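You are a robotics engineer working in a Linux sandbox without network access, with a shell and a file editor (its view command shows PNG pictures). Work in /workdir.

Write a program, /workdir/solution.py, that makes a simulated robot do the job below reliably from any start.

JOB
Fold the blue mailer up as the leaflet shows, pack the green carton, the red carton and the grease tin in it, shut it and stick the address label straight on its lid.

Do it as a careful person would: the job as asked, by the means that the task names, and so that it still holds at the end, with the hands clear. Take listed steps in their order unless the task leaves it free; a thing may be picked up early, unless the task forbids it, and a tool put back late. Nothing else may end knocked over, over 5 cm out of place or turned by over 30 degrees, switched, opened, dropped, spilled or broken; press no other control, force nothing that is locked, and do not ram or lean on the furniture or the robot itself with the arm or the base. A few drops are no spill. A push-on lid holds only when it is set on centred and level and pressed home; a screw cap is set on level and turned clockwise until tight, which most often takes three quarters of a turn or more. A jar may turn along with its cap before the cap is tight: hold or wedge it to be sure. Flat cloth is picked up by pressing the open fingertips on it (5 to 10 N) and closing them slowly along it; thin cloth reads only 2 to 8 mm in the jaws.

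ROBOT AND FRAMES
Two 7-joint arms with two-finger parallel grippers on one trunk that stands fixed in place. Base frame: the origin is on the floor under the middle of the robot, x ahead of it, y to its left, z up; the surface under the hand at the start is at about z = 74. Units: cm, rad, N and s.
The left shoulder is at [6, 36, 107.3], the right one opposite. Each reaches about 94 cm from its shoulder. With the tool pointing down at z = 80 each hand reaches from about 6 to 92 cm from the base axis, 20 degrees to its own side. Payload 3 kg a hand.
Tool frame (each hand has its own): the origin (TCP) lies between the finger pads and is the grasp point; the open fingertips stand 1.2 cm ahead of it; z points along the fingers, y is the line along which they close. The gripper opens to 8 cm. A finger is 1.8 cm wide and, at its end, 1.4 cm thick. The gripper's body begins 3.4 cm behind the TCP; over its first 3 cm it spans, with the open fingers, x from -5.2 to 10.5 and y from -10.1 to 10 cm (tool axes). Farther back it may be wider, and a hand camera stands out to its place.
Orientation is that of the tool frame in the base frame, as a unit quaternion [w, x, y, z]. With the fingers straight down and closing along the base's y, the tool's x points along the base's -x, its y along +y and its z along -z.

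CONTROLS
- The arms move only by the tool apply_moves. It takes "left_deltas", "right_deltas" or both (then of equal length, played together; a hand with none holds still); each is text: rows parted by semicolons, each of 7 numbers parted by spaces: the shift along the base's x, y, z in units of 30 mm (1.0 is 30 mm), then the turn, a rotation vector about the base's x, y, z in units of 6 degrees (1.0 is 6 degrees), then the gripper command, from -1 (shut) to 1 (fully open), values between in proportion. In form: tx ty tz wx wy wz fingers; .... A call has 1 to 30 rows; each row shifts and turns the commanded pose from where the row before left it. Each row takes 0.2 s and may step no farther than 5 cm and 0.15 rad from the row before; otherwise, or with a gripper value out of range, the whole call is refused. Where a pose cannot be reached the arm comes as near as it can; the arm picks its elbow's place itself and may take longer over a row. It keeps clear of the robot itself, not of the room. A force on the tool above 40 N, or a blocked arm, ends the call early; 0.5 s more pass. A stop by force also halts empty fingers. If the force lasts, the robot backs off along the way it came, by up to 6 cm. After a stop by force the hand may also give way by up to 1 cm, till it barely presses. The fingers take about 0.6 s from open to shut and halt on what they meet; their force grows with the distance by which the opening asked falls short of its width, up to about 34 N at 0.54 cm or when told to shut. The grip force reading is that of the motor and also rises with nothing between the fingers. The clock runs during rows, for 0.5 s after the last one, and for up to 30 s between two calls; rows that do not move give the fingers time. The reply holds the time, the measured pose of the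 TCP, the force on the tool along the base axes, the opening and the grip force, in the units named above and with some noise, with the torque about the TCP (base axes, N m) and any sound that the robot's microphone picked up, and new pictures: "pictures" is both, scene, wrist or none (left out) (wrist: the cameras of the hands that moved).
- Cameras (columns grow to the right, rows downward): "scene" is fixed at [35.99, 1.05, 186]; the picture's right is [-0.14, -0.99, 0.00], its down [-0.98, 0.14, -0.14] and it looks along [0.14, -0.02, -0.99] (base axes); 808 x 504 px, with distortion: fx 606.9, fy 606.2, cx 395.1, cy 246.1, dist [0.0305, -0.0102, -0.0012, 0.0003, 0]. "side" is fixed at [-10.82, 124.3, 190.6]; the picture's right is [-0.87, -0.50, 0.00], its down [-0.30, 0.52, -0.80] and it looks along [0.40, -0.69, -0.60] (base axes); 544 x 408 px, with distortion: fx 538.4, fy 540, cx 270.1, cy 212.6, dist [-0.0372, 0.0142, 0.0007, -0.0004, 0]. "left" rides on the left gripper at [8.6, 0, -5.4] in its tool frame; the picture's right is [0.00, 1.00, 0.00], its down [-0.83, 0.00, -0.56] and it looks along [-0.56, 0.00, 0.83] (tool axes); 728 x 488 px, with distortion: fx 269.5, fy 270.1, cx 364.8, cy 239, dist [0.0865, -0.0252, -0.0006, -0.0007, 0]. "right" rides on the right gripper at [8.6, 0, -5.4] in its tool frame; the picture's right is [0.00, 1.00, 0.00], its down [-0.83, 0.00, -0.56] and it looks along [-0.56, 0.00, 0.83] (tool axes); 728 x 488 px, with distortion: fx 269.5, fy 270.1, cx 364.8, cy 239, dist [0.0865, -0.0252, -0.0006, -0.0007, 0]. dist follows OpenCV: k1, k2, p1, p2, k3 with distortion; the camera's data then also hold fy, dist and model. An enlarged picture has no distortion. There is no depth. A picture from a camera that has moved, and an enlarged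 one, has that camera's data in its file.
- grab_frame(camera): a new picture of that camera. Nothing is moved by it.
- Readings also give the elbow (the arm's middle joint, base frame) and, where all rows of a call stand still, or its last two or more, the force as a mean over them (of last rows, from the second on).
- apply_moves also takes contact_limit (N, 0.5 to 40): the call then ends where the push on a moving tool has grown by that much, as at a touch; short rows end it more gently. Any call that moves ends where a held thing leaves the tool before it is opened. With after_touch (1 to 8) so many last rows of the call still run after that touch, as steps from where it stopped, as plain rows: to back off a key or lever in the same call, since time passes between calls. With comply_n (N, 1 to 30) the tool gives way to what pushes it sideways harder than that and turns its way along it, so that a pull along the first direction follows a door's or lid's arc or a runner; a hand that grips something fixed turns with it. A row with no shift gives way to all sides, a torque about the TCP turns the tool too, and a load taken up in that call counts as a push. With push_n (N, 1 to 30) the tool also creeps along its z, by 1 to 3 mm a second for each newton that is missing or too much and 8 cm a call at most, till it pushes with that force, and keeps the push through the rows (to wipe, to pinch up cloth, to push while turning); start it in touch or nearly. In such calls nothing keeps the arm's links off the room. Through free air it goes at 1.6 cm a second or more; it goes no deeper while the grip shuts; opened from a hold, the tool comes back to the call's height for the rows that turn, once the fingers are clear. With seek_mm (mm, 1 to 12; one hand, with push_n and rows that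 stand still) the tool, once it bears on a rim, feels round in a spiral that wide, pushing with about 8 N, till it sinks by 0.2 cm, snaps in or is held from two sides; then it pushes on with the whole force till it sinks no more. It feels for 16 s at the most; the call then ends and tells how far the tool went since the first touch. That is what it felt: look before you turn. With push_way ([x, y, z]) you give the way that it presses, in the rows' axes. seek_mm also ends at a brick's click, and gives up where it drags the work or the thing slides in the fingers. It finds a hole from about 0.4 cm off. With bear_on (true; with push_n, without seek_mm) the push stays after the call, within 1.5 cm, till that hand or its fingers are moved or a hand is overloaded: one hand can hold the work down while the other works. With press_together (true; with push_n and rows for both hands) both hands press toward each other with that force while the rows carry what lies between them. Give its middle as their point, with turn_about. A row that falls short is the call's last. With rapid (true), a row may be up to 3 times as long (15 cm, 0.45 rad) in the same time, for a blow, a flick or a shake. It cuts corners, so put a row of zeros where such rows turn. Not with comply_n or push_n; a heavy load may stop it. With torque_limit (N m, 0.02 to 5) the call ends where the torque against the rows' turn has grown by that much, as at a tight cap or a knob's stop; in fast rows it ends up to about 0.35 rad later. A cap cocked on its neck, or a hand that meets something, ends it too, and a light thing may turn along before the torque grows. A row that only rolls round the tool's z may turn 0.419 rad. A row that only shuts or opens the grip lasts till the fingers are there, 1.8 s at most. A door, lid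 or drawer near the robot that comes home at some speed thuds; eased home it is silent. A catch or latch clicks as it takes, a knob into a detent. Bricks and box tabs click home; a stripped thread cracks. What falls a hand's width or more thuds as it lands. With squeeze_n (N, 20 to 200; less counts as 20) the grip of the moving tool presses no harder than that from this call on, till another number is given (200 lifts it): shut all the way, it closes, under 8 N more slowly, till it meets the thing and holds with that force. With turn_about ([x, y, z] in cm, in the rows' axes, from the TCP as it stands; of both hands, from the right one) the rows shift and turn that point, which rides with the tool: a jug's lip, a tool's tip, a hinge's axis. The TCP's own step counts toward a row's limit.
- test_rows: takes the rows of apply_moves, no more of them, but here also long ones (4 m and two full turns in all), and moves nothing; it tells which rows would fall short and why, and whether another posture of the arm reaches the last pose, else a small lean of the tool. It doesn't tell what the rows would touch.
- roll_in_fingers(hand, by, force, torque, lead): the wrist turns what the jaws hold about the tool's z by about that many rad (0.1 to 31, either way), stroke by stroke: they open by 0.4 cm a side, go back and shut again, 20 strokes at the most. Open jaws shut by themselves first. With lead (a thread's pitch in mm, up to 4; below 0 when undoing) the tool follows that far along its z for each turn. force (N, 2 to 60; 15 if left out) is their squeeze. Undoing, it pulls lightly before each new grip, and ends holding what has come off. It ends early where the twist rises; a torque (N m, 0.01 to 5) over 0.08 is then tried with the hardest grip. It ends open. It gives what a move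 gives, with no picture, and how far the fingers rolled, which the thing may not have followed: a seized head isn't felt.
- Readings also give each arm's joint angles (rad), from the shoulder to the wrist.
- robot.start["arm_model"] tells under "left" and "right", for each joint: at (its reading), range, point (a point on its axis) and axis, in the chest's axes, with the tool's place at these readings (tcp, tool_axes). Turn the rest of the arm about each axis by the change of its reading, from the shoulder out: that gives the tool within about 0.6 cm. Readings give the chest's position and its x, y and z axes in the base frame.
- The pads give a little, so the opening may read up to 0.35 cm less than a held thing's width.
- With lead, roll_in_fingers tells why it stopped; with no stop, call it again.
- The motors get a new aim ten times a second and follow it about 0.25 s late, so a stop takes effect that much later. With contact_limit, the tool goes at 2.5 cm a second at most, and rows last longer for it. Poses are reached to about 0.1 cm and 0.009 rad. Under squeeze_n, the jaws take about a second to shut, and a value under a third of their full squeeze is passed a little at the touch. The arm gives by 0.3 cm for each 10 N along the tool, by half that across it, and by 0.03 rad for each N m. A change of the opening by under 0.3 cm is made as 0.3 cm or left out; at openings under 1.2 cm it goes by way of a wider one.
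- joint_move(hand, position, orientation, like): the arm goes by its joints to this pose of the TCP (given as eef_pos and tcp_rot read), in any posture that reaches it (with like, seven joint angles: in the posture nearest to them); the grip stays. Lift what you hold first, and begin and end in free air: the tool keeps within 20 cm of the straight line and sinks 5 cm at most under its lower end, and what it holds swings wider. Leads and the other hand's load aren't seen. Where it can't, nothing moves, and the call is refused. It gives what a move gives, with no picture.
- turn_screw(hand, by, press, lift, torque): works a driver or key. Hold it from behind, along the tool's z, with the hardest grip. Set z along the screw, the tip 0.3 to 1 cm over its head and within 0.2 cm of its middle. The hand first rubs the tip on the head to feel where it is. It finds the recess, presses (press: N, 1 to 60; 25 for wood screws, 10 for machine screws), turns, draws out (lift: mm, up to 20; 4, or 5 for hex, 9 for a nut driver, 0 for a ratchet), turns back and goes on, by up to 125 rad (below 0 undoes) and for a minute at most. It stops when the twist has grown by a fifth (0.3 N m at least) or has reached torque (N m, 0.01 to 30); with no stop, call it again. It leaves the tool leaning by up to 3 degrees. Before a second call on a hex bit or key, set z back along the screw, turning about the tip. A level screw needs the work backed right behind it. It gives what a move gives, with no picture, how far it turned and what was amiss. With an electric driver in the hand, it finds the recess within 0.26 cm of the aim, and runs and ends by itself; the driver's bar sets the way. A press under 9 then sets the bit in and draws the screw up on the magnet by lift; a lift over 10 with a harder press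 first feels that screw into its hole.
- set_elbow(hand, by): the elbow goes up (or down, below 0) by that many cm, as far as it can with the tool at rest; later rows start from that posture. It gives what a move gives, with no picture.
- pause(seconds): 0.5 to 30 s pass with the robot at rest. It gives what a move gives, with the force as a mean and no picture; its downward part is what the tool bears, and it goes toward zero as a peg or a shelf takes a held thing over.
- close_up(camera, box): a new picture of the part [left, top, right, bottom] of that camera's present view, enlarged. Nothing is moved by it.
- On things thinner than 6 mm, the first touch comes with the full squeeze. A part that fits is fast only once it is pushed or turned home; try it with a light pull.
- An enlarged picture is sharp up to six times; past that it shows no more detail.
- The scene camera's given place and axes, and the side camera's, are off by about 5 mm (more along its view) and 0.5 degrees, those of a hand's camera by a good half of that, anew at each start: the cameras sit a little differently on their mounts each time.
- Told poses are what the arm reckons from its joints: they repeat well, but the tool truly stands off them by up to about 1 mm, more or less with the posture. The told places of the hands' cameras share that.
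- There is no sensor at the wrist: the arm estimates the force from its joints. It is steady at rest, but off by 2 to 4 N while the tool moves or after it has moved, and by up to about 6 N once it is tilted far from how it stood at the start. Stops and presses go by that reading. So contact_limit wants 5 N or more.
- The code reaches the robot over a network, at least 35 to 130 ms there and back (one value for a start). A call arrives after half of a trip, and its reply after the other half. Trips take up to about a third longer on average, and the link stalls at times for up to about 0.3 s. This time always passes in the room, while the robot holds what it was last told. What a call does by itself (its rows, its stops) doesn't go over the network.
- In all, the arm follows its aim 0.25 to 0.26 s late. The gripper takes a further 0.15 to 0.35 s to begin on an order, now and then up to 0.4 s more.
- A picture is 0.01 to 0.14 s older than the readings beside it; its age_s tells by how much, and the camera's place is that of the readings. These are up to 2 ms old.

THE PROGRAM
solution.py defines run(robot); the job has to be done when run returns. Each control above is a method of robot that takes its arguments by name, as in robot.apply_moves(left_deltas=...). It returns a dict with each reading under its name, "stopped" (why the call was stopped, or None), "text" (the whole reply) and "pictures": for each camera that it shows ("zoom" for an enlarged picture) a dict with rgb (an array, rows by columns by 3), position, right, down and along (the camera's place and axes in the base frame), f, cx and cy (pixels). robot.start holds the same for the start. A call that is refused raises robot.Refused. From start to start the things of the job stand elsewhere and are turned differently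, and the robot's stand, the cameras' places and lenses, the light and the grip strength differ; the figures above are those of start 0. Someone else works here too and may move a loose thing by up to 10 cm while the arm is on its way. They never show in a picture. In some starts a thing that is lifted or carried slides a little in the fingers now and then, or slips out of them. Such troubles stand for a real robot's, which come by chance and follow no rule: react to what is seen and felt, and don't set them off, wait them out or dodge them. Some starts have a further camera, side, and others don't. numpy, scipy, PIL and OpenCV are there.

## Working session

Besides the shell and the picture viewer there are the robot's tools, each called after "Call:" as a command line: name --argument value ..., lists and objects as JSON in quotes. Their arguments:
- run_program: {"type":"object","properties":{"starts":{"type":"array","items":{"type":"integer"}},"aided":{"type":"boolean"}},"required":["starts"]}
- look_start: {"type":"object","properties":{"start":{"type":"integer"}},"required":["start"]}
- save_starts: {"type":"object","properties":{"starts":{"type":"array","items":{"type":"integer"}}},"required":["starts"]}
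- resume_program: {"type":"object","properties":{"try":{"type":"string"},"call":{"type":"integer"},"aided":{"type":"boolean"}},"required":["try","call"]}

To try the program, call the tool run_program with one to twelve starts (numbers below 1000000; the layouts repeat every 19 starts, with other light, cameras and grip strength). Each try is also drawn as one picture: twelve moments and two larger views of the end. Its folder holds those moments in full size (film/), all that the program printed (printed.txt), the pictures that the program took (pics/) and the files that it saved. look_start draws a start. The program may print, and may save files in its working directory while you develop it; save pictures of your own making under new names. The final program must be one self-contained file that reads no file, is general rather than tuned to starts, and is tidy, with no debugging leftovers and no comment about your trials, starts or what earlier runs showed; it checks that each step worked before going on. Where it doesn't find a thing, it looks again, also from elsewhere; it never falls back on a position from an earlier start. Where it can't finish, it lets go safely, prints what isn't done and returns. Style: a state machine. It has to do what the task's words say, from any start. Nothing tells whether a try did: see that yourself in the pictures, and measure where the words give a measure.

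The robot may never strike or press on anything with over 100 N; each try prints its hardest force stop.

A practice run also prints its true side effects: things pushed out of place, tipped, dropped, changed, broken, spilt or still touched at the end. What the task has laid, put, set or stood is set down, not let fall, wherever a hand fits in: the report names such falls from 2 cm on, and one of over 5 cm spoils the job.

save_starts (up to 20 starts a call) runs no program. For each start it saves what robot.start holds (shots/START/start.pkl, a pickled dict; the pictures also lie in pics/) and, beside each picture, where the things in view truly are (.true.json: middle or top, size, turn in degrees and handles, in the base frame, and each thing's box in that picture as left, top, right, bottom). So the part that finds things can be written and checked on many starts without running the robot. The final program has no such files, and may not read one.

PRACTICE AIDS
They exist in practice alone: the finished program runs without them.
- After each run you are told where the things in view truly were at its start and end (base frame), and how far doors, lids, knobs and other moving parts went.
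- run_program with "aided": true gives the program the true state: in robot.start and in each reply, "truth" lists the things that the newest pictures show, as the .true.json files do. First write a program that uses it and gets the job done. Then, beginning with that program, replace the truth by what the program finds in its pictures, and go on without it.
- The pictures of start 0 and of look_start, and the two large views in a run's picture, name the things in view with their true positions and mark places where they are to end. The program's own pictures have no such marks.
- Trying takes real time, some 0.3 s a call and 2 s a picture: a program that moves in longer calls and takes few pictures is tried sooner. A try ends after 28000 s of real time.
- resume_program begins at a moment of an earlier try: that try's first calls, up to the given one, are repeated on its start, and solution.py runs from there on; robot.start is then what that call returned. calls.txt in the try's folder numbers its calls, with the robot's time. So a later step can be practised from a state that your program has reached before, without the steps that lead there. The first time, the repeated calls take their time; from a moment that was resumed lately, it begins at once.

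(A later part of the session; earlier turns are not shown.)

```bash
cd /workdir; cat dev/f/60_job.py
```

```text
# ---------------------------------------------------------------- the job

SWING = (((7, 118, 4), (12, 118, 9), (18, 118, 15), (26, 118, 23)),      # lid, tuck flap, the hand's tilt
         ((35, 117, 28), (43, 116, 24), (50, 115, 19), (58, 114, 14)),
         ((63, 113, 10), (68, 111, 6), (72, 109, 3)))
SHUT = {'lid': 91.0, 'tuck': 88.5}
LABEL_IN_JAWS = (0.012, 0.3)                    # the least and the most opening

# Where a state that was cut short is taken up again.
RESUME = {'back_wall': 'square_up', 'take_up': 'make_room', 'smooth_label': 'take_label', 'inspect': 'take_label'}
PATIENCE = 15           # how often a state may be entered with no part of the job getting done

# For each of the goods: its place on the floor, how far off its middle and how deep it is gripped.
Slot = namedtuple('Slot', 'u v off_centre depth')
SLOTS = {'green carton': Slot(2.9, 0.65, 0.95, 0.85),
         'red carton': Slot(-2.9, 0.65, 0.95, 0.85),
         'grease tin': Slot(0.0, -0.3, 0.0, 1.2)}

Stuck = namedtuple('Stuck', 'x y z turn')


def locked(end):
    """The folds of a finished end of the mailer."""
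    return {end + ' outer': 89.6, end + ' top': 92.5, end + ' inner': 87.0,
            end + ' front ear': 89.5, end + ' back ear': 89.5, 'front': 89.5, 'back': 89.5}


class Job:
    """The state machine. A state checks whether its step is done, does it if not, and names the next state."""

    def __init__(self, robot):
        self.arms = Arms(robot)
        self.eyes = Eyes(self.arms)
        self.mailer = self.bench = self.good = self.interrupted = None
        self.folds, self.hoped = dict(FLAT), {}
        self.places = {}                # where each of the goods was last seen or laid
        self.side = -1                  # the end whose wall is next
        self.squeezes = 0               # how often that wall has been pressed home
        self.lean = 0.0                 # of the hand that holds one of the goods or the label
        self.visits = Counter()
        self.to_do = ['fold the mailer', *(f'pack the {name}' for name in SLOTS), 'shut the lid', 'stick the label']

    def run(self):
        state = 'survey'
        while state != 'done' and self.visits[state] < PATIENCE:
            self.visits[state] += 1
            try:
                state = getattr(self, state)()
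            except Trouble as trouble:
                print(f'{state}: {trouble}')
                self.visits[state] += 2 * isinstance(trouble, Blocked)
                if state != 'recover':
                    self.interrupted = RESUME.get(state, state)
                state = 'recover'

    # -------- moving and looking

    def go(self, frame, work=None, aid=None, **options):
        paths = {}
        for hand, path in ((frame.work, work), (frame.aid, aid)):
            if path is not None:
                paths[hand] = [frame.place(pose) for pose in ([path] if isinstance(path, Pose) else path)]
        self.arms.move(paths, **options)

    def expect(self, *loose, **hoped):
        """Notes which folds the step may change, and the angles that it works toward."""
        self.hoped = dict(hoped, **{name: self.folds[name] for name in loose})

    def look(self, *free):
        """Measures the mailer's place and the named folds anew, with the hands where they are."""
        self.mailer, self.folds = self.eyes.find_mailer(self.mailer, [self.folds], free, parked=False)

    def stand_back(self, in_doubt=False):
        """Parks the hands and sees what the step has done."""
        self.arms.park()
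        guesses = [dict(self.folds, **self.hoped)] + [self.folds] * in_doubt
        self.mailer, self.folds = self.eyes.find_mailer(self.mailer, guesses, tuple(self.hoped), parked=True)
        self.folds['floor'] *= self.folds['floor'] > 6

    def approach(self, side, work=None, aid=None):
        """Brings the hands to their hovers, makes sure that the mailer is still there, and gives its frame."""
        before = self.mailer
        self.go(before.facing(side), work, aid, **FAST)
        self.look()
        if self.mailer.offset_from(before) > 1.0:
            raise Trouble('the mailer has been moved')
        return self.mailer.facing(side)

    def is_at_mailer(self, point):
        return (np.abs(self.mailer.from_base(point)[:2]) < (9, HALF_DEPTH)).all()

    def tick_off(self, part):
        if part in self.to_do:
            self.to_do.remove(part)
            self.visits.clear()

    # -------- holding the mailer by its front wall

    def hold_card(self, hand, name='mailer'):
        self.arms.confirm_hold(hand, name, 0.12, 0.8)

    def take_front_wall(self, side, u, lean):
        grip, floor = wall_grip(self.folds['front'], u, lean), self.folds['floor']
        frame = self.approach(side, aid=self.round_the_lid(grip) + [tipped(grip.shifted(0, -1, 9, jaws=4), floor)])
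        self.go(frame, aid=[tipped(pose, floor) for pose in (
            grip.shifted(0, -0.4, 3, jaws=4), grip.shifted(0, -0.4, jaws=4, rows=3), grip.using(4), grip.using(0, 5))])
        self.hold_card(frame.aid)
        return frame, grip

    def leave_front_wall(self, frame, grip):
        self.go(frame, aid=grip.using(3.5))
        clear, detour = grip.shifted(*(-3 * grip.R[:, 2]), jaws=3.5, rows=3), self.round_the_lid(grip)
        R = grip.R if detour else tool(180)                     # upright, the wrist keeps farther from the shoulder
        self.go(frame, aid=[clear.shifted(0, -0.5), grip.shifted(-2, -2, 9, jaws=3.5, R=R)] + detour)

    def round_the_lid(self, grip):
        return [grip.shifted(-10, -5, 15, jaws=4)] if self.folds['back'] > 60 else []

    def anchor(self, side):
        """Takes the front wall of the finished box, coming in front of the wings; also gives the way back."""
        grip = wall_grip(89.5, -5, 0, 4.8)
        way = [grip.shifted(*shift, jaws=3.4) for shift in ((-12, -7, 15), (0, -5, 7), (0, -0.5, 4.4))]
        frame = self.approach(side, aid=way[:2])
        self.go(frame, aid=[way[2], grip.shifted(dv=-0.5, jaws=3.4, rows=4), grip.using(3.4, 2), grip.using(0, 5)])
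        self.hold_card(frame.aid)
        return frame, grip, [grip.using(3.4, 4)] + [grip.shifted(*shift, jaws=3.4) for shift in (
            (0, -0.8, 0), (0, -0.8, 4.4), (0, -7, 6), (-12, -7, 15))]

    def carry(self, frame, grip, goal, lift):
        """Takes the mailer by its front wall to the goal, its back edge trailing on the table."""
        self.go(frame, aid=grip.shifted(dz=lift, rows=4))
        self.folds['floor'] = 0.0
        try:
            self.go(goal, aid=grip.shifted(dz=lift), step=2, turn=3.4)
        finally:
            self.mailer = frame_held(self.arms.pose(frame.aid), frame.place(grip), frame)
        if self.arms.touch_down(goal.aid, goal.place(grip)) > 0.15:          # the wall has slid in the jaws
            loose = goal.take(self.arms.aim[goal.aid]).using(1.6, 4)
            self.go(goal, aid=[loose, grip.using(1.6, 3), grip.using(0, 5)])
            self.hold_card(goal.aid)
        else:
            self.go(goal, aid=grip)

    # -------- states: the front and back walls

    def survey(self):
        self.mailer, self.bench = self.eyes.survey()
        self.places = dict.fromkeys(SLOTS, self.bench.board.frame.to_base(rise(BOARD_TOP + GOOD_HEIGHT)))
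        return 'front_wall'

    def near_side(self):
        return 1 if self.mailer.yaw < -90 else -1

    def overhang_lacking(self):
        corner = self.mailer.facing(self.near_side()).to_base((6.5, -HALF_DEPTH - WALL, 0))
        return corner[0] - self.bench.edge + 3.2

    def overhang(self):
        """Pushes the blank by its side flaps till the front wall stands out over the table's edge."""
        need = self.overhang_lacking()
        if need < 0.8:
            return 'front_wall'
        self.expect()
        touches = [tips_at((16.6, 7.95, 0.17), tool(0, -18), 0), tips_at((-16.6, 7.95, 0), tool(180), 0)]
        frame = self.approach(1, *[touch.shifted(dz=10) for touch in touches])
        du, dv = self.bench.push_for(frame, need)
        self.go(frame, *[ease_down(touch, 0.15) for touch in touches])
        ways = []
        for hand, touch in zip((frame.work, frame.aid), touches):
            level = frame.from_base(self.arms.pose(hand).p)[2] + 0.07
            start = touch.shifted(0, 0, level - touch.p[2], rows=2)
            end = start.shifted(du, dv - 0.7)
            ways.append([start, start.shifted(dv=-0.7), end.using(0, int(need / 0.35) + 3),
                         end.shifted(0, 0.6, 0.3), end.shifted(0, 0.6, 10)])
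        self.go(frame, *ways)
        self.mailer = Frame(*frame.to_base((du, dv, 0))[:2], frame.yaw)
        self.stand_back()
        return 'overhang'

    def front_wall(self):
        """One hand pins the floor while the other gets under the front wall and folds it over."""
        if self.folds['front'] > 78:
            return 'square_up'
        if self.folds['front'] < 25 and self.overhang_lacking() >= 0.8:
            return 'overhang'
        self.expect(front=87.0, **{end + ' front ear': -12.0 for end in END.values()})
        hover, down, up = hold_down(-2.5, 1.9, 90, 22)
        fold, back = front_wall_path(self.folds['front'])
        frame = self.approach(self.near_side(), tips_at((6.5, -15.5, 9), tool(-90, 12), 0), hover)
        self.go(frame, aid=down)
        self.go(frame, fold)
        self.arms.wait(15)
        self.go(frame, back)
        self.go(frame, [tips_at((15, -3.5, 10), tool(-80), 0), tips_at((21, 1, 17), tool(-45), 0)], up)
        self.stand_back()
        return 'front_wall'

    def square_up(self):
        """Sets the blank square, where the back wall can be worked on."""
        if self.folds['back'] > 62 and not self.folds['floor']:
            return 'side_wall'
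        goal = self.bench.place_for('back wall', self.near_side())
        if self.mailer.offset_from(goal) < 2.0 + self.folds['floor'] / 10:
            return 'back_wall'
        self.expect('floor', 'back', 'front')
        frame, grip = self.take_front_wall(goal.side, -3, 0)
        self.carry(frame, grip, goal, 3.5)
        self.leave_front_wall(goal, grip)
        self.stand_back()
        return 'square_up'

    def back_wall(self):
        """Starts the back crease by swinging the floor up, then folds the wall over by the lid."""
        self.expect('lid', 'front', floor=0.0, back=78.0)
        frame, grip = self.take_front_wall(1, -6.5, 20)
        if self.folds['back'] < 38:
            self.start_back_crease(frame, grip)
        back = self.folds['back']
        self.go(frame, aid=floor_raised(grip, [angle for angle in (45, 35, 25, 15, 5) if angle < self.folds['floor']]
                                        + [0]))
        self.folds['floor'] = 0.0
        self.go(frame, [tips_at((9, 26, 24), tool(0, 18), 0), behind_tuck(back - 9, 5, gap=1),
                        behind_tuck(back - 3, 5, 3)])
        self.leave_front_wall(frame, grip)
        hover, down, up = hold_down(-20.5, 0, 180, 10, depth=0.6)
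        self.go(frame, aid=[hover] + down)
        self.go(frame, [behind_tuck(angle, np.interp(angle, (42, 90), (5, 3.6)))
                        for angle in (50, 60, 70, 85, 95, 105, 115, 125, 132, 137) if angle > back])
        self.arms.wait(15)
        self.go(frame, [behind_tuck(angle) for angle in (125, 110, 95, 80, 70, 62)]
                + [tips_at((7, 17, 28), tool(0, 18), 0)])
        self.go(frame, tips_at((24, 10, 28), tool(0), 0), up)
        self.stand_back()
        return 'square_up'

    def start_back_crease(self, frame, grip):
        other = frame.facing(-1)
        hover, down, up = hold_down(-7.5, 9.3, 90, 22, 8, jaws=0)
        self.go(other, aid=hover, **FAST)
        self.go(other, aid=down)
        self.go(frame, aid=floor_raised(grip, [angle for angle in (5, 12, 20, 30, 40, 50, 60, 70, 77, 83)
                                               if angle > self.folds['floor']]))
        self.folds.update(floor=44.0, back=45.0)
        self.arms.wait(10)
        self.go(frame, aid=floor_raised(grip, (72, 60, 50, 44)))
        self.go(other, aid=up + [tips_at((-20, 18, 25), tool(180), 0)])

    # -------- states: the side walls

    def side_wall(self):
        """Folds the ears of one end in, and rolls its side wall over them till the tabs click home."""
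        end, first = END[self.side], self.side < 0
        outer, roll_in = self.folds[end + ' outer'], self.folds[end + ' top'] + self.folds[end + ' inner']
        if outer > 76 and (self.arms.clicks >= 2 or self.squeezes >= 2 and roll_in > 150):
            self.folds.update(locked(end))
            self.side, self.squeezes, self.arms.clicks = -self.side, 0, 0
            return 'side_wall' if first else 'centre'
        self.expect('lid', **locked(end))
        goal = self.bench.place_for(end + ' wall', self.side)
        frame, grip = self.take_front_wall(self.side, -5.5, 15 if first else 21)
        self.carry(frame, grip, goal, 1.5)
        self.look(*['back'] * first)
        frame = self.mailer.facing(self.side)
        grip = frame.take(goal.place(grip))
        onward = [on_inner_wall(90, angle, 15, 4.7, 7) for angle in (69, 80)] + [astride_side(11.6, 5.6, 15, 7)]
        if outer < 30:
            self.fold_ears(frame)
            self.get_under_side(frame, grip)
            self.go(frame, side_rolled(32, 14))
        elif roll_in < 80 and outer < 76:                       # it has sprung back half way
            start = on_inner_wall(outer - 25, roll_in, 25, 4.8)
            self.go(frame, [start.shifted(2, 0, 10), start] + side_rolled(outer - 10, roll_in))
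        else:
            onward = side_embraced(outer)
        self.leave_front_wall(frame, grip)
        if first:
            self.prop_back_wall(frame)
        self.go(frame, onward)
        self.lock_side(frame)
        if first:
            self.go(frame, aid=tips_at((-20, 8, 21), tool(180), 0))
        self.stand_back()
        return 'side_wall'

    def fold_ears(self, frame):
        back_ear, front_ear = (f'{END[frame.side]} {name}' for name in ('back ear', 'front ear'))
        back = self.folds['back']
        if self.folds[back_ear] < 68:
            start, last = on_back_ear(0, back, 3, gap=1.2), on_back_ear(72, back)
            self.go(frame, [start.shifted(7, 0, 12, rows=1), start.shifted(4, 0, 2, rows=1), start])
            self.go(frame, [on_back_ear(ear, back) for ear in (0, 20, 35, 50, 65, 90, 110, 125, 140, 146)])
            self.folds[back_ear] = 81.0
            self.arms.wait(5)
            self.go(frame, [on_back_ear(110, back), on_back_ear(90, back), last, last.shifted(1, -4, 8, R=tool(-90))])
        if self.folds[front_ear] < 65:
            start, last = on_front_ear(-12, 3, gap=0.8), on_front_ear(65)
            self.go(frame, [start.shifted(dz=7, rows=1), start]
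                    + [on_front_ear(ear) for ear in (-12, 0, 20, 40, 60, 80, 100, 120, 140)])
            self.folds[front_ear] = 78.0
            self.arms.wait(5)
            self.go(frame, [on_front_ear(110), on_front_ear(85), last, last.shifted(1, 0, 12)])
< truncated lines 302-421 >
... = 0.0, wrap(good.yaw, np.clip(yaw - 90, -130, -95), 180)
                R = rot_z(yaw) @ DOWN
            pose = tips_at(top - rise(slot.depth) + R[:, 0] * slot.off_centre, R, 6.2)
            if height is None:
                break
            if height == 6 and np.linalg.norm((pose.shifted(dz=6).p - self.arms.aim['left'].p)) < 0.6:
                return pose
            self.arms.move({'left': [pose.shifted(dz=height)]}, **FAST)
            good = self.eyes.find(GOODS[name], top, ['left']) or height > 6 and good    # glare may hide it from afar
            if not good or good.stands() or self.is_at_mailer(good.top):
                break
            self.places[name] = good.top
        raise Trouble(f'the {name} does not stay in sight and in place')

    def make_room(self):
        """Draws a thing that could not be taken up away from the other goods, by a fingertip on its top."""
        def room_at(point):
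            return min(point[0] - self.bench.edge + 5, *(np.linalg.norm((point - other)[:2]) for other in crowd))

        if 'left' in self.arms.held:
            return 'place'
        name = self.next_good()
        seen = {other: self.eyes.find(GOODS[other], self.places[name]) for other in SLOTS}
        good = seen.pop(name)
        crowd = [other.top for other in seen.values() if other] + [self.mailer.origin]
        if not good or self.is_at_mailer(good.top) or room_at(good.top) > 10:
            return 'pick'
        way = max((3 * rot_z(angle)[:, 0] for angle in range(0, 360, 20)), key=lambda way: room_at(good.top + way))
        lowest = tips_at((*good.top[:2], self.bench.height_at(good.top) + 0.6), tool(90), 0)
        self.arms.move({'left': [lowest.shifted(dz=14), lowest.shifted(dz=8.5)]}, **FAST)
        if self.arms.touch_down('left', lowest, 0.3, 5) > 0.01:
            self.arms.wipe('left', way, 7)
        self.arms.move({'left': [self.arms.aim['left'].shifted(dz=12)]})
        self.stand_back()
        return 'pick'

    def place(self):
        """Lays the cartons side by side on the floor, and the tin on them."""
        if 'left' not in self.arms.held:
            return 'pick'
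        name = self.arms.held['left'].name
        slot = SLOTS[name]
        low = tips_at((-slot.u, slot.v - slot.off_centre, 2.6 + 2.5 * sin(self.lean)), tool(-90, self.lean), 4.3)
        try:
            frame = self.approach(-1, [low.shifted(22 + slot.u, -7, 7.4), low.shifted(16 + slot.u, -1.5, 7.4),
                                       low.shifted(dz=7.4)])
            self.go(frame, [low.shifted(dz=7.4), low.shifted(dz=4.5)])
        finally:                                                # from here on it is sought under the hand
            self.places[name] = vec(*self.arms.tips('left')[:2], TABLE + 2.2)
        self.arms.touch_down('left', frame.place(low), 0.3, 10)
        self.go(frame, frame.take(self.arms.aim['left']).using(5.6, 4))
        self.go(frame, [low.shifted(dz=4.5, jaws=5.6, rows=4), low.shifted(dz=6.4, jaws=5.6),
                        low.shifted(0, -6, 11, jaws=5.6), low.shifted(20 + slot.u, -9, 14, jaws=5.6)])
        self.stand_back()
        return 'pick'

    # -------- states: the lid

    def wing(self):
        """Folds a wing of the lid so far that it springs back to just inside the side wall."""
        side = next((side for side in (1, -1) if self.folds[END[side] + ' wing'] < 86), None)
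        if not side:
            return 'crease_tuck'
        if self.move_box(self.bench.place_for('packing', 1), 6):
            return 'wing'
        name = END[side] + ' wing'
        self.expect('lid', **{name: 93.0})
        frame, _, leave = self.anchor(side)
        now = self.folds[name] - 8 * (self.folds[name] > 20)
        start, last = on_wing(now, 3, gap=1), on_wing(80)
        self.go(frame, [start.shifted(7, 0, 8, rows=1), start.shifted(4, 0, 2, rows=1), start], step=4)
        self.go(frame, [on_wing(angle) for angle in (0, 10, 20, 30, 45, 60, 75, 90, 105, 120, 140, 150, 160)
                        if angle >= now - 5])
        self.arms.wait(8)
        self.go(frame, [on_wing(135), on_wing(110), last, last.shifted(4, -2, 8, R=tool(-90))])
        self.go(frame, aid=leave)
        self.stand_back()
        return 'wing'

    def crease_tuck(self):
        """Starts the tuck flap's crease in the jaws, so that the flap leans forward."""
        self.expect('lid', 'tuck')
        frame, _, leave = self.anchor(-1)
        now = self.folds['tuck'] * (self.folds['tuck'] > 10)
        self.go(frame, [tips_at((16, 3, 29), tool(-30), 4), tuck_pinch(now, 4, 1, off=5), tuck_pinch(now, 4, 3),
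                        tuck_pinch(now, 0, 5)])
        self.hold_card(frame.work, 'tuck flap')
        self.go(frame, [tuck_pinch(angle) for angle in (8, 16, 24, 32, 40, 50) if angle > min(now, 45)])
        self.expect('lid', tuck=25.0)
        self.arms.wait(3)
        self.go(frame, [tuck_pinch(40), tuck_pinch(28), tuck_pinch(25, 4, 4), tuck_pinch(25, 4, 2, off=4)])
        self.go(frame, aid=leave)
        self.stand_back()
        return 'shut'

    def shut(self):
        """Folds the tuck flap down against the lid and, holding both so, swings the lid shut."""
        lid, tuck = self.folds['lid'], self.folds['tuck']
        if lid > 82:
            self.folds.update(SHUT)
            self.tick_off('shut the lid')
            return 'take_label'
        self.expect(**SHUT)
        astride = lid < 62
        if lid < 18:
            self.fold_tuck()
        elif astride:
            self.take_ridge(lid, tuck)
        else:
            self.approach(-1, on_lid(lid, 6.5).shifted(dz=6))
        for legs in SWING:
            legs = [leg for leg in legs if leg[0] > self.folds['lid'] + 2]
            if legs and astride:
                self.look()
                self.go(self.mailer.facing(-1), [astride_ridge(*leg) for leg in legs])
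                self.folds.update(lid=legs[-1][0] - 6.0, tuck=legs[-1][1] + 4.0)
        self.look()
        frame, start = self.mailer.facing(-1), self.folds['lid'] + 7
        self.go(frame, [on_lid(start, 5.5), on_lid(start + 1, 6.5)])
        self.folds.update(lid=start - 6, tuck=178 - start)
        self.look()
        frame = self.mailer.facing(-1)
        self.go(frame, [on_lid(lid, 6.5) for lid in (80, 85, 91, 97) if lid > start])
        self.arms.wait(12)
        self.go(frame, [on_lid(91, 6.5), on_lid(84, 6.5), on_lid(84, 6.5).shifted(dz=8)])
        self.stand_back()
        return 'shut'

    def fold_tuck(self):
        """One finger bears the tuck flap down while the other backs the upright lid."""
        frame = self.approach(-1, [on_tuck_edge(25, 1, above=9).shifted(du=10), on_tuck_edge(25, 1, above=5)])
        self.go(frame, [on_tuck_edge(25, 2, above=1), on_tuck_edge(25, 3, above=0.2)]
                + [on_tuck_edge(tuck) for tuck in (30, 38, 46, 58, 70, 82)])
        self.go(frame, [astride_ridge(4, tuck, 0, slack) for tuck, slack in ((100, 0.8), (110, 0.5), (118, 0.1))])
        self.folds.update(lid=3.0, tuck=118.0)

    def take_ridge(self, lid, tuck):
        """Gets astride the tuck crease of a lid that has sprung half open."""
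        tilt = 10.0
        first = astride_ridge(lid, tuck, tilt, 0.4, 0.7)
        frame = self.approach(-1, first.shifted(dz=7, jaws=8))
        self.go(frame, [first.shifted(dz=2, jaws=8), first]
                + [astride_ridge(lid + 3, tuck + (116 - tuck) * share, tilt, 0, 0.7 + 0.3 * share)
                   for share in (0.2, 0.4, 0.6, 0.8, 1)])
        self.folds['tuck'] = 116.0

    # -------- states: the label

    def take_label(self):
        """Bends up the end of the label that stands out from its feeder, pinches it and peels the label off."""
        def pinch(v, z, jaws, rows):
            return label_pinch(0, v, z, 58, self.lean, jaws, rows)

        self.expect()
        if self.visits['take_label'] > 1 and self.label_clings():
            return 'stick_label'
        label = self.eyes.seek(LABEL, self.bench.label.top)
        if label and self.is_at_mailer(label.top):
            return 'smooth_label'
        if not label or abs(label.top[2] - TABLE - FEEDER_TOP) > 1:
            raise Trouble('the label is not seen on its feeder')
        # Close to the shoulder the hand has to come in from the side; after a failure it takes the other way.
        self.lean = 35.0 * ((label.top[0] < 43.5) == self.visits['take_label'] % 2)
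        self.go(label_frame(label), tips_at((0, 4, 17), tool(0, -35), 3), **FAST)
        feeder = self.follow_label(label)
        self.go(feeder, [label_pinch(0, 1, 16, 58, self.lean or -35, 3, 1), pinch(-4.6, 11, 4.5, 1)], **FAST)
        self.follow_label(label)
        under = [pinch(-4.8, 8, 5.2, 2), pinch(-4.5, 5.3, 5.2, 2), pinch(-2.55, 5.3, 5.2, 4), pinch(-2.55, 6.5, 5.2, 4)]
        lift = [pinch(-2.55 + 0.4 * t ** 2, 6.5 + 1.6 * t, 5.2 - 3.7 * t, 2) for t in np.arange(1, 7) / 6]
        self.go(feeder, under + lift)
        with suppress(Blocked):                                 # the opening tells whether the pinch has worked
            self.go(feeder, lift[-1].using(0, 5))
        self.arms.confirm_hold('right', 'label', *LABEL_IN_JAWS)
        self.go(feeder, [pinch(-1.4, 11, 0, 6), pinch(2, 16, 0, 8)])
        return 'stick_label'

    def label_clings(self):
        """Shuts the jaws, and so takes hold of the label again if it is glued to a finger."""
        self.arms.move({'right': [self.arms.aim['right'].using(0, 8)]})
        with suppress(Trouble):
            self.arms.confirm_hold('right', 'label', *LABEL_IN_JAWS)
        return 'right' in self.arms.held

    def follow_label(self, before):
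        """The label's frame, if it is still where it was."""
        label = self.eyes.find(LABEL, before.top, ['right'])
        if not label or label_frame(label).offset_from(label_frame(before), 4) > 1.2:
            raise Trouble('the label is not where it was')
        return label_frame(label)

    def stick_label(self):
        """Lays the label's free end on the lid, pins it there and lets go of the other end."""
        if 'right' not in self.arms.held:
            return 'take_label'
        held, pitch = Pinched(self.lean, 0.0, 0.0, 5.0), 35 + 0.43 * self.lean
        shown = label_pinch(LABEL_U, -4, 13.5, pitch, held.lean, 0)
        pin = tips_at((LABEL_U, 3, RIM), tool(105, 25 + 0.29 * held.lean), 2.4, corner=(0.85, 0, TIP))
        frame = self.approach(1, [label_pinch(LABEL_U, -4, 18, 58, held.lean, 0, 1), shown])
        self.go(frame, aid=tips_at((-12, 8, 22), tool(135), 2.4))
        held = self.watch_label(frame, held)
        lay, leave = label_laid(held, pitch)
        self.go(frame, aid=pin.shifted(0, 2, 3))
        frame = self.approach(1, lay[0].shifted(dz=1.3))
        self.go(frame, lay[:2])
        del self.arms.held['right']                             # from here on the glue holds it
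        self.go(frame, lay[2:])
        self.go(frame, aid=[pin.shifted(dz=1, rows=3), pin.shifted(dz=0.2, rows=3), pin.shifted(dz=-0.35, rows=6)])
        self.go(frame, leave)
        self.go(frame, [leave[-1].shifted(0, -3, 5), tips_at((16, -6, 22), tool(0), 1.5)],
                [pin.shifted(dz=1, rows=3), pin.shifted(dz=7)])
        self.stand_back()
        return 'smooth_label'

    def watch_label(self, frame, planned):
        """How the label lies in the right hand, seen from the left one; as it was pinched if it cannot be made out."""
        for v, z, lean in ((5, 14, 27), (6, 16, 20)):
            self.go(frame, aid=tips_at((LABEL_U, v, z), tool(105, lean), 2.4))
            held = self.eyes.find_held_label('right', 'left', planned)
            if held:
                return held
        return planned

    def smooth_label(self):
        """Dabs the label down along its length, and presses the lid home beside it."""
        label = self.label_on_lid()
        dabs = [tips_at((-label.x, label.y + v, RIM), tool(-90), 2.2) for v in (3, 0, -3)]
        frame = self.approach(-1, dabs[0].shifted(dz=7))
        self.go(frame, [dab.shifted(dz=dz, rows=rows) for dab in dabs
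                        for dz, rows in ((2, 2), (0.35, 3), (-0.25, 4), (0.35, 3), (2, 2))])
        touch = tips_at((-label.x, -4.1, RIM), tool(-90), 8)
        frame = self.approach(-1, touch.shifted(dz=9))
        self.go(frame, [touch.shifted(dz=4), touch.shifted(dz=0.4, rows=6), touch.shifted(dz=-1.0, rows=5)])
        self.arms.wait(5)
        self.go(frame, [touch.shifted(dz=0.4, rows=4), touch.shifted(dz=9)])
        self.stand_back()
        return 'inspect'

    def label_on_lid(self):
        """The label's place, turn and height in the mailer's frame."""
        label = self.eyes.seek(LABEL, self.mailer.to_base((LABEL_U, 0, RIM)))
        if not label or not self.is_at_mailer(label.top):
            raise Trouble('the label is not seen on the lid')
        return Stuck(*self.mailer.from_base(label.top), wrap(label.yaw - self.mailer.yaw, -90, 180))

    def inspect(self):
        label = self.label_on_lid()
        if label.z > RIM + 0.35:                                # the lid or the label still stands up
            return 'smooth_label'
        if abs(label.turn) < 6 and abs(label.x) < 5.8 and abs(label.y) < 1.6:
            self.tick_off('stick the label')
        return 'done'

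    # -------- states: when something goes wrong

    def recover(self):
        """Takes the hands away, sees how things stand, and goes back to the step."""
        self.withdraw(keep=(*SLOTS, 'label'))
        if self.mailer:
            self.stand_back(in_doubt=True)
        return self.interrupted

    def withdraw(self, keep=()):
        """Sets down and lets go of all but the things to keep, and backs the hands out to their parks."""
        arms = self.arms
        arms.settle(HANDS)
        for hand, hold in list(arms.held.items()):
            if hold.name not in (*keep, 'tuck flap'):
                with suppress(Trouble):
                    depth = arms.tips(hand)[2] - TABLE - 0.5
                    arms.touch_down(hand, arms.aim[hand].shifted(dz=-depth), max(depth / 30, 0.2))
        ways = {}
        for hand in HANDS:
            here = arms.aim[hand]
            if hand not in arms.held or arms.held[hand].name not in keep:
                here = here.using(min(arms.opening(hand) + 2, 8), 4)
            if self.mailer and arms.tips(hand)[2] < TABLE + 30:
                ways[hand] = way_out(here, self.mailer.facing(1 if hand == 'right' else -1))
        for leg in range(3):
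            try:
                arms.move({hand: [way[leg]] for hand, way in ways.items()}, step=2)
            except Trouble:
                arms.settle(HANDS)
        arms.park()
        arms.settle(HANDS)


def run(robot):
    job = Job(robot)
    try:
        job.run()
    finally:
        if job.to_do:
            with suppress(Trouble):
                job.withdraw()
            print('Not done:', ', '.join(job.to_do))
```

```bash
cd /workdir; sed -n 300,425p dev/f/60_job.py
```

```text
            self.arms.wait(5)
            self.go(frame, [on_front_ear(110), on_front_ear(85), last, last.shifted(1, 0, 12)])
        self.look(*['back'] * (frame.side < 0), back_ear, front_ear)
        if min(self.folds[back_ear], self.folds[front_ear]) < 55:
            raise Trouble('an ear is not folded in')

    def get_under_side(self, frame, grip):
        """Lifts the mailer till a finger gets under the side flap, and sets it down again."""
        def lifted(share, rows=2):
            up = max(share, 0)
            tilt = rot_x(12 * up * first) @ rot_y(-4 * up)
            return grip.turned(tilt, grip.p).shifted(dz=(7 if first else 4.6) * share, rows=rows)

        first = frame.side < 0
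        self.go(frame, under_side(28).shifted(dz=12), [lifted(0.3, 3), lifted(1, 5)])
        self.go(frame, [under_side(26), under_side(23.5, 5)])
        self.go(frame, [under_side(u, 3) for u in (23.3, 22.9, 22.4, 22.0)],
                [lifted(share) for share in (0.6, 0.3, 0.1, -0.02)])

    def prop_back_wall(self, frame):
        start = behind_far_wing(self.folds['back'] - 8, 2, gap=2)
        self.go(frame, aid=[start.shifted(-7, -12, 6), start.shifted(-7, 0, 2), start]
                + [behind_far_wing(back) for back in (70, 80, 88, 90)])

    def lock_side(self, frame):
        """Sinks the jaws astride the wall, shuts them on it and rocks them till both tabs are home."""
        self.go(frame, [astride_side(11, 5.5, 15, 6.2), astride_side(10.5, 5.4, 15, 5.4),
                        astride_side(10.4, 4.5, 12, 5.4), astride_side(10.3, 3.1, 0, 5.4, rows=4)])
        self.go(frame, [astride_side(10.1, 3.2, 0, jaws) for jaws in (4.6, 3.8, 3.0, 2.2)])
        self.go(frame, astride_side(10, 3.2, 0, 0, 1.6))
        for roll in (3, 5, 7, 9):
            self.go(frame, astride_side(10, 3.2, roll, 0, 1.0))
            if self.arms.opening(frame.work) < 1.0:
                break
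        self.go(frame, [astride_side(10, 3.2, -roll, 0, (0.92 + 2.2 * sin(roll)) / cos(roll))
                        for roll in (0, 5, 10, 15)])
        self.squeezes += 1
        self.go(frame, astride_side(10, 3.2, -15, 3.2, 1.5))
        self.go(frame, [tips_at((9.5, 0, 4.5), tool(-90), 4.5, 3), tips_at((10, -1, 9.3), tool(-90), 4.5),
                        tips_at((17, -3, 11), tool(-90), 4.5), tips_at((23, -6, 20), tool(-70), 4.5)])

    # -------- states: packing

    def centre(self):
        self.tick_off('fold the mailer')
        return 'centre' if self.move_box(self.bench.place_for('packing', 1), 2.5) else 'pick'

    def move_box(self, goal, tolerance):
        """Carries the open box to the goal, if it is farther from it than that."""
        if self.mailer.offset_from(goal) < tolerance:
            return False
        self.expect('lid')
        frame, grip, leave = self.anchor(goal.side)
        self.carry(frame, grip, goal, 1.5)
        self.go(goal, aid=leave)
        self.stand_back()
        return True

    def next_good(self):
        return next((name for name in SLOTS if f'pack the {name}' in self.to_do), None)

    def pick(self):
        """Finds the next of the goods and, unless it lies in the mailer, gets it ready to be taken up."""
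        name = self.next_good()
        if not name:
            return 'wing'
        self.expect('lid')
        good = self.good = self.eyes.seek(GOODS[name], self.places[name])
        if good:
            self.places[name] = good.spot()
        inside = self.is_at_mailer(self.places[name])
        if not inside and self.move_box(self.bench.room_for(self.places[name]), 2.5):
            return 'pick'
        if good and good.stands() and self.topple(name, good, inside):
            return 'pick'
        if inside:
            self.tick_off(f'pack the {name}')
            return 'pick'
        if not good:
            raise Trouble(f'the {name} is not seen')
        return 'take_up'

    def topple(self, name, good, inside):
        """Lays down a carton that has fallen on its edge, by a fingertip on its top; tells if it did stand."""
        def on_top(thing):
            return tips_at((*thing.top[:2], TABLE + thing.height - 0.3), tool(180, 15 * inside), 0)

        self.arms.move({'left': [on_top(good).shifted(-4, 0, 14)]}, **FAST)
        good = self.eyes.find(GOODS[name], good.spot(), ['left'])
        stood = bool(good and good.stands())
        if stood:
            way = rot_z(good.yaw)[:, 1]
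            way *= np.sign(way @ (self.mailer.origin - good.top)) * (1 if inside else -1)
            self.arms.move({'left': [on_top(good).shifted(dz=7), on_top(good).shifted(dz=2.2)]})
            stood = self.arms.touch_down('left', on_top(good), 0.1, 5) > 0.01
            end = self.arms.aim['left'].shifted(*(0.55 * good.height * way), rows=10)
            self.arms.move({'left': [end, end.shifted(dz=3), end.shifted(-4, 0, 14)]})
        self.stand_back()
        return stood

    def take_up(self):
        """Grips the thing that was found across its width, and lifts it."""
        name = self.next_good()
        pose = self.hover_over(name, self.good)
        self.arms.move({'left': [pose.shifted(dz=6), pose.shifted(dz=3.5)]})
        if self.arms.touch_down('left', pose, 0.4, 10) > 0.5:               # it may lie on another one
            pose = pose.shifted(dz=GOOD_HEIGHT)
        self.arms.move({'left': [pose, pose.using(4.3, 5)]})
        self.arms.confirm_hold('left', name, 4.55, 5.3)
        self.arms.move({'left': [pose.shifted(dz=2, jaws=4.3, rows=3), pose.shifted(dz=9, jaws=4.3)]})
        return 'place'

    def hover_over(self, name, good):
        """Comes down over the thing till it is twice seen in the same place, and gives the pose to grip it in."""
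        slot, yaw = SLOTS[name], -20.0
        for height in (14, 6, 6, 6, 6, None):
            top = vec(*good.top[:2], self.bench.height_at(good.top) + GOOD_HEIGHT)
            if name == 'grease tin':                            # leaning away, the hand reaches nearer
                self.lean = np.interp(top[0], (27, 42), (18, 0))
                R = tool(0, self.lean)
            else:
                self.lean, yaw = 0.0, wrap(good.yaw, np.clip(yaw - 90, -130, -95), 180)
                R = rot_z(yaw) @ DOWN
            pose = tips_at(top - rise(slot.depth) + R[:, 0] * slot.off_centre, R, 6.2)
            if height is None:
                break
```

```bash
cd /workdir; cat dev/f/00_head.py dev/f/10_arms.py dev/f/20_card.py
```

```text
"""Folds a roll-end mailer, packs two cartons and a tin in it, shuts it and labels its lid.

Lengths are in cm and angles in degrees. The mailer's own frame has its origin on the table under
the middle of the floor panel, u along the floor's long side, v toward the lid and z up.
"""
import re
from collections import Counter, namedtuple
from contextlib import suppress
from functools import cached_property

import cv2
import numpy as np
from scipy.spatial.transform import Rotation

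TABLE = 74.0
HANDS = ('left', 'right')


class Trouble(Exception):
    """A step did not go as planned."""


class Blocked(Trouble):
    """A hand has run into something."""


class OutOfReach(Trouble):
    """An arm cannot follow its path."""


# ---------------------------------------------------------------- geometry

def vec(*values):
    return np.array(values, float)


def sin(angle):
    return np.sin(np.radians(angle))


def cos(angle):
    return np.cos(np.radians(angle))


def wrap(angle, low=-180.0, span=360.0):
    return (angle - low) % span + low


def rot(vector):
    """The rotation matrix of a rotation vector in degrees."""
    return cv2.Rodrigues(np.radians(vec(*vector)))[0]


def rotvec(R):
    return np.degrees(Rotation.from_matrix(R).as_rotvec())


def rot_x(angle):
    return rot((angle, 0, 0))


def rot_y(angle):
    return rot((0, angle, 0))


def rot_z(angle):
    return rot((0, 0, angle))


def rise(height):
    return vec(0, 0, height)


TIP = 1.28          # how far the fingertips stand ahead of the TCP
FINGER = 1.45       # a finger's thickness


class Pose(namedtuple('Pose', 'p R jaws rows', defaults=(1,))):
    """A waypoint: the TCP's place and axes, the opening, and the least number of rows to get there."""

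    def shifted(self, du=0.0, dv=0.0, dz=0.0, **changes):
        return self._replace(p=self.p + vec(du, dv, dz), **changes)

    def turned(self, Q, about):
        return self._replace(p=vec(*about) + Q @ (self.p - about), R=Q @ self.R)

    def using(self, jaws, rows=1):
        return self._replace(jaws=jaws, rows=rows)


def tool(azimuth, lean=0.0, roll=0.0):
    """Fingers down, with the hand camera toward the azimuth (0 is +u, 90 is +v).

    The hand leans toward its camera by lean, and toward the azimuth plus 90 by roll.
    """
    return rot_z(azimuth) @ rot_x(-roll) @ rot_y(lean) @ np.diag([1.0, -1.0, -1.0])


def leaning(azimuth, outward, forward):
    """Like tool, but leaning toward +u and toward -v."""
    return rot((forward, outward, 0)) @ tool(azimuth)


def tips_at(point, R, jaws, rows=1, corner=(0, 0, TIP)):
    """The pose that puts this corner of the fingers (tool axes) at the point."""
    return Pose(vec(*point) - R @ corner, R, jaws, rows)


class Frame:
    """The frame of a thing on the table.

    With side -1 it is mirrored in u and the hands swap parts, so one routine serves both ends of
    the mailer: the hand named work is on the side of +u, the hand named aid on the other.
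    """

    def __init__(self, x, y, yaw, side=1):
        self.x, self.y, self.yaw, self.side = x, y, yaw, side
        self.origin = vec(x, y, TABLE)
        self.R = rot_z(yaw) @ np.diag([side, 1, 1])
        self.aid, self.work = HANDS[::side]

    def facing(self, side):
        return Frame(self.x, self.y, self.yaw, side)

    def to_base(self, points):
        return self.origin + np.asarray(points, float) @ self.R.T

    def from_base(self, points):
        return (np.asarray(points, float) - self.origin) @ self.R

    def place(self, pose):
        return pose._replace(p=self.to_base(pose.p), R=self.R @ pose.R @ np.diag([1, self.side, 1]))

    def take(self, pose):
        """The reverse of place."""
        return pose._replace(p=self.from_base(pose.p), R=self.R.T @ pose.R @ np.diag([1, self.side, 1]))

    def offset_from(self, other, radius=10.0):
        """About how far a point at that radius has gone between the two frames."""
        turn = np.radians(abs(wrap(self.yaw - other.yaw)))
        return np.hypot(self.x - other.x, self.y - other.y) + radius * turn


# ---------------------------------------------------------------- the arms

DOWN = tool(180)
PARK = {'left': Pose(vec(58, 38, 108), tool(90, 22), None),
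        'right': Pose(vec(58, -38, 108), tool(-90, 22), None)}
PARK_JOINTS = (-0.1, -0.05, -0.05, 2.12, 0.4, 1.17, -1.9)
MID_YAW = {'left': -75.0, 'right': 75.0}        # the middle of each wrist's range
FAST = dict(step=4.5, turn=8.0)


def split_turn(R, hand):
    """An orientation as a lean (two numbers) and a yaw inside the wrist's range."""
    axis = np.cross(rise(-1), R[:, 2])
    size = np.linalg.norm(axis)
    lean = axis / max(size, 1e-9) * np.degrees(np.arctan2(size, -R[2, 2]))
    Q = rot(-lean) @ R @ DOWN.T
    return vec(lean[0], lean[1], wrap(np.degrees(np.arctan2(Q[1, 0], Q[0, 0])), MID_YAW[hand] - 180))


def join_turn(parts):
    return rot((parts[0], parts[1], 0)) @ rot_z(parts[2]) @ DOWN


Hold = namedtuple('Hold', 'name least')         # what a hand holds, and the opening below which it is gone


class Arms:
    """Plays paths of waypoints (base frame), keeps the newest readings and watches what the hands hold."""

    def __init__(self, robot):
        self.robot = robot
        self.now = dict(robot.start)
        self.aim = {hand: self.pose(hand) for hand in HANDS}
        self.held = {}
        self.clicks = 0

    def call(self, control, **args):
        try:
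            reply = getattr(self.robot, control)(**args)
        except self.robot.Refused as refusal:
            raise Trouble(f'{control} was refused: {refusal}') from None
        self.now.update(reply)
        self.clicks += sum(line.count('click') for line in re.findall(r'heard:.*', reply['text']))
        for hand, hold in list(self.held.items()):
            if self.is_empty(hand, hold.least):
                del self.held[hand]
                raise Trouble(f'the {hold.name} has slipped out of the {hand} hand')
        return reply

    def is_empty(self, hand, least):
        """Whether the jaws read less than that, and still do so once the hand has come to rest."""
        if self.opening(hand) < least:
            self.now.update(self.robot.pause(seconds=0.5))
        return self.opening(hand) < least

    def confirm_hold(self, hand, name, least, most):
        """Checks by the opening that the jaws have shut on the thing; it is watched till they open."""
        if self.is_empty(hand, least) or self.opening(hand) > most:
            raise Trouble(f'the {name} is not in the {hand} hand')
        self.held[hand] = Hold(name, least)

    def pose(self, hand):
        w, x, y, z = self.now[hand + '_tcp_rot']
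        return Pose(vec(*self.now[hand + '_eef_pos']), Rotation.from_quat([x, y, z, w]).as_matrix(),
                    self.opening(hand))

    def tips(self, hand):
        pose = self.pose(hand)
        return pose.p + pose.R[:, 2] * TIP

    def opening(self, hand):
        return self.now[hand + '_opening']

    def force(self, hand):
        return vec(*self.now[hand + '_force'])

    def wait(self, seconds):
        self.call('pause', seconds=seconds)

    def move(self, paths, step=3.0, turn=6.9):
        """Plays the hands' paths together, waypoint by waypoint; raises Trouble if they are held up."""
        hitches = 0
        while any(paths.values()):
            rows = self.interpolate(paths, step, turn)
            reply = self.play({hand: poses[:30] for hand, poses in rows.items()})
            stop, done = reply['stopped'] or '', 30
            short = re.search(r'\(row (\d+): [^;]*; short by ([\d.]+) cm', reply['text'])
            slid = re.search(r'row (\d+).*left the tool', stop)
            if stop or short or not all(self.on_aim(hand) for hand in rows):
                hitches += 1
                self.settle(rows)
                if slid:                                        # only a flap slid off a finger
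                    done = int(slid.group(1))
                elif short and not stop and float(short.group(2)) < 3:      # skirt what is out of reach
                    done = int(short.group(1))
                elif stop:
                    raise Blocked(stop)
                elif short:
                    raise OutOfReach('a hand cannot reach its aim')
                else:
                    done = min(30, max(map(len, rows.values())) - 1)
                if hitches > 8:
                    raise OutOfReach('a hand does not get to its aim')
            paths = {hand: poses[done:] for hand, poses in rows.items()}

    def touch_down(self, hand, pose, step=0.15, limit=7.0):
        """Goes straight toward the pose till the hand, or what it holds, bears on something; gives what is left."""
        rows = self.interpolate({hand: [pose]}, step, 3.0)
        if self.play({hand: rows[hand][:30]}, contact_limit=limit)['stopped']:
            self.settle([hand])
        return np.linalg.norm(self.aim[hand].p - pose.p)

    def wipe(self, hand, shift, force):
        """Draws the fingertips along by the shift while they press with that force."""
        self.play(self.interpolate({hand: [self.aim[hand].shifted(*shift)]}, 0.15, 3.0), push_n=force)
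        self.settle([hand])

    def play(self, rows, **limits):
        return self.call('apply_moves', **limits, **{
            hand + '_deltas': ';'.join(self.row(hand, pose) for pose in poses) for hand, poses in rows.items()})

    def settle(self, hands):
        """After a stop the robot goes on from where the hands are."""
        for hand in hands:
            self.aim[hand] = self.pose(hand)._replace(jaws=self.aim[hand].jaws)

    def on_aim(self, hand):
        miss = np.linalg.norm(self.pose(hand).p - self.aim[hand].p)
        return miss < 0.45 + 0.035 * np.linalg.norm(self.force(hand))

    def interpolate(self, paths, step, turn):
        rows = {hand: [self.aim[hand]] for hand in paths}
        for index in range(max(map(len, paths.values()))):
            legs, count = {}, 1
            for hand, path in paths.items():
                start, goal = rows[hand][-1], path[min(index, len(path) - 1)]
                first = split_turn(start.R, hand)
                change = split_turn(goal.R, hand) - first
                swing = 20 * max(np.linalg.norm(rotvec(join_turn(first + change * (t + 0.05))
                                                       @ join_turn(first + change * t).T))
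                                 for t in (0, 0.5, 0.95))
                count = max(count, np.linalg.norm(goal.p - start.p) / step, swing / turn,
                            goal.rows if index < len(path) else 1)
                legs[hand] = start, goal, first, change
            count = int(np.ceil(count - 0.01))
            for hand, (start, goal, first, change) in legs.items():
                jaws = start.jaws if goal.jaws is None else goal.jaws
                rows[hand] += [Pose(start.p + (goal.p - start.p) * t, join_turn(first + change * t), jaws)
                               for t in np.arange(1, count + 1) / count]
        return {hand: poses[1:] for hand, poses in rows.items()}

    def row(self, hand, pose):
        last = self.aim[hand]
        if pose.jaws > last.jaws + 0.1:
            self.held.pop(hand, None)
        shift, turn = np.round(pose.p - last.p, 2), np.round(rotvec(pose.R @ last.R.T), 2)
        self.aim[hand] = Pose(last.p + shift, rot(turn) @ last.R, pose.jaws)
        fingers = np.clip(pose.jaws / 4 - 1, -1, 1)
        return ' '.join(f'{number:.5f}' for number in (*shift / 3, *turn / 6, fingers))

    def park(self):
        """Takes the hands up beside the work, their cameras on it and their elbows high."""
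        with suppress(OutOfReach):
            self.move({hand: [PARK[hand]] for hand in HANDS}, **FAST)
        for hand in HANDS:
            if np.abs(vec(*self.now[hand + '_joint angles']) - PARK_JOINTS)[[1, 3, 4, 6]].max() > 0.07:
                self.straighten(hand)

    def straighten(self, hand):
        x, y, z, w = Rotation.from_matrix(PARK[hand].R).as_quat()
        self.call('joint_move', hand=hand, position=PARK[hand].p.tolist(), orientation=[w, x, y, z],
                  like=list(PARK_JOINTS))
        self.settle([hand])


# ---------------------------------------------------------------- the mailer's blank

CARD = 0.3
HALF_DEPTH = 5.66       # from the floor's middle to the front and back creases
WALL = 6.9              # the front wall's height
RIDGE = 23.53           # the tuck flap's crease on the blank
RIM = 7.05              # the height of the shut lid
LABEL_U = 2.0           # where the leaflet shows the label on the lid
END = {1: 'right', -1: 'left'}

Panel = namedtuple('Panel', 'parent hinge outward outline')


def blank_panels():
    """Each panel: what it hangs on, a point of its crease, its way out from there, its flat outline."""
    def both(half):
        return np.array(half + [(-u, v) for u, v in reversed(half)])

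    panels = {
        'floor': Panel(None, (0, 5.66), (0, -1), both([(9.83, -5.66), (9.83, 5.66)])),
        'front': Panel('floor', (0, -5.66), (0, -1), both([(9.58, -5.66), (9.58, -12.56)])),
        'back': Panel('floor', (0, 5.66), (0, 1), both([(9.58, 5.66), (9.58, 12.6)])),
        'lid': Panel('back', (0, 12.59), (0, 1), both([(8.8, 12.59), (8.8, 23.58)])),
        'tuck': Panel('lid', (0, RIDGE), (0, 1), both([(8.26, RIDGE), (8.26, 27.7), (7.6, 29.2), (6.1, 29.88)]))}
    ear = [(9.48, 12.38), (12.3, 12.2), (14.8, 10.8), (14.8, 6.35), (14.35, 5.96), (9.48, 5.96)]
    wing = [(8.7, 12.83), (9.7, 12.95), (10.7, 13.35), (11.8, 14.05), (12.9, 15.1), (14.72, 17.5),
            (14.72, 20.8), (8.7, 22.93)]
    for sign, end in END.items():
        for name, parent, outline in (
                ('outer', 'floor', [(9.83, -5.8), (16.85, -5.8), (16.85, 5.8), (9.83, 5.8)]),
                ('top', end + ' outer', [(16.73, -5.42), (17.41, -5.4), (17.41, 5.4), (16.73, 5.42)]),
                ('inner', end + ' top', [(17.41, -5.4), (24.16, -5.1), (24.16, 5.1), (17.41, 5.4)]),
                ('front ear', 'front', [(u, -v) for u, v in ear]),
                ('back ear', 'back', ear),
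                ('wing', 'lid', wing)):
            panels[f'{end} {name}'] = Panel(parent, (sign * outline[0][0], 0), (sign, 0),
                                            np.array(outline) * (sign, 1))
    return panels


PANELS = blank_panels()


def placement(name, folds):
    """The turn and shift that take a panel from the flat blank into the mailer's frame."""
    panel = PANELS[name]
    R, t = placement(panel.parent, folds) if panel.parent else (np.eye(3), np.zeros(3))
    hinge = vec(*panel.hinge, CARD / 2)
    Q = rot(vec(panel.outward[1], -panel.outward[0], 0) * folds.get(name, 0.0))
    return R @ Q, t + R @ (hinge - Q @ hinge)


def on_panel(name, folds, u, v, depth=0.0):
    """Where a point of the flat blank is once folded; depth 0 is the face that ends up outside."""
    R, t = placement(name, folds)
    return R @ vec(u, v, depth) + t


def finger_points(jaws, fingers):
    """The fingers' edges in the tool frame, from the tips back."""
    z = np.arange(TIP, -2.6, -0.1)
    half_width = np.interp(-z, [-TIP, -0.93, 0.67, 2.57], [0.55, 0.87, 0.87, 1.0])
    thickness = np.interp(-z, [0.67, 2.57], [FINGER, 2.8])
    return np.array([[sx * half_width[i], sy * (jaws / 2 + outer * thickness[i]), z[i]]
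                     for i in range(len(z)) for sy in fingers for sx in (-1, 1) for outer in (0, 1)])


def touching(name, folds, R, jaws, along, lever, rows=2, gap=0.0, fingers=(1,)):
    """The pose at which the fingers bear on a panel's outer face.

    The fingertip's nearest corner is lever from the crease, and its middle at along on the crease.
    """
    panel = PANELS[name]
    out = vec(*panel.outward, 0)
    crease = np.abs(np.cross(out, rise(1)))
    hinge = vec(*panel.hinge, 0) @ out
    Q, t = placement(name, folds)
    points = finger_points(jaws, fingers) @ R.T @ Q
    tip = points[:4 * len(fingers)]
    p = out * (hinge + lever - (tip @ out).min()) + crease * (along - (tip @ crease).mean())
    points = points + p
    span = panel.outline @ crease[:2]
    over = ((points @ out <= (panel.outline @ out[:2]).max())
            & (points @ crease >= span.min()) & (points @ crease <= span.max()))
    return Pose(Q @ (p - rise(points[over, 2].max() + gap)) + t, R, jaws, rows)
```

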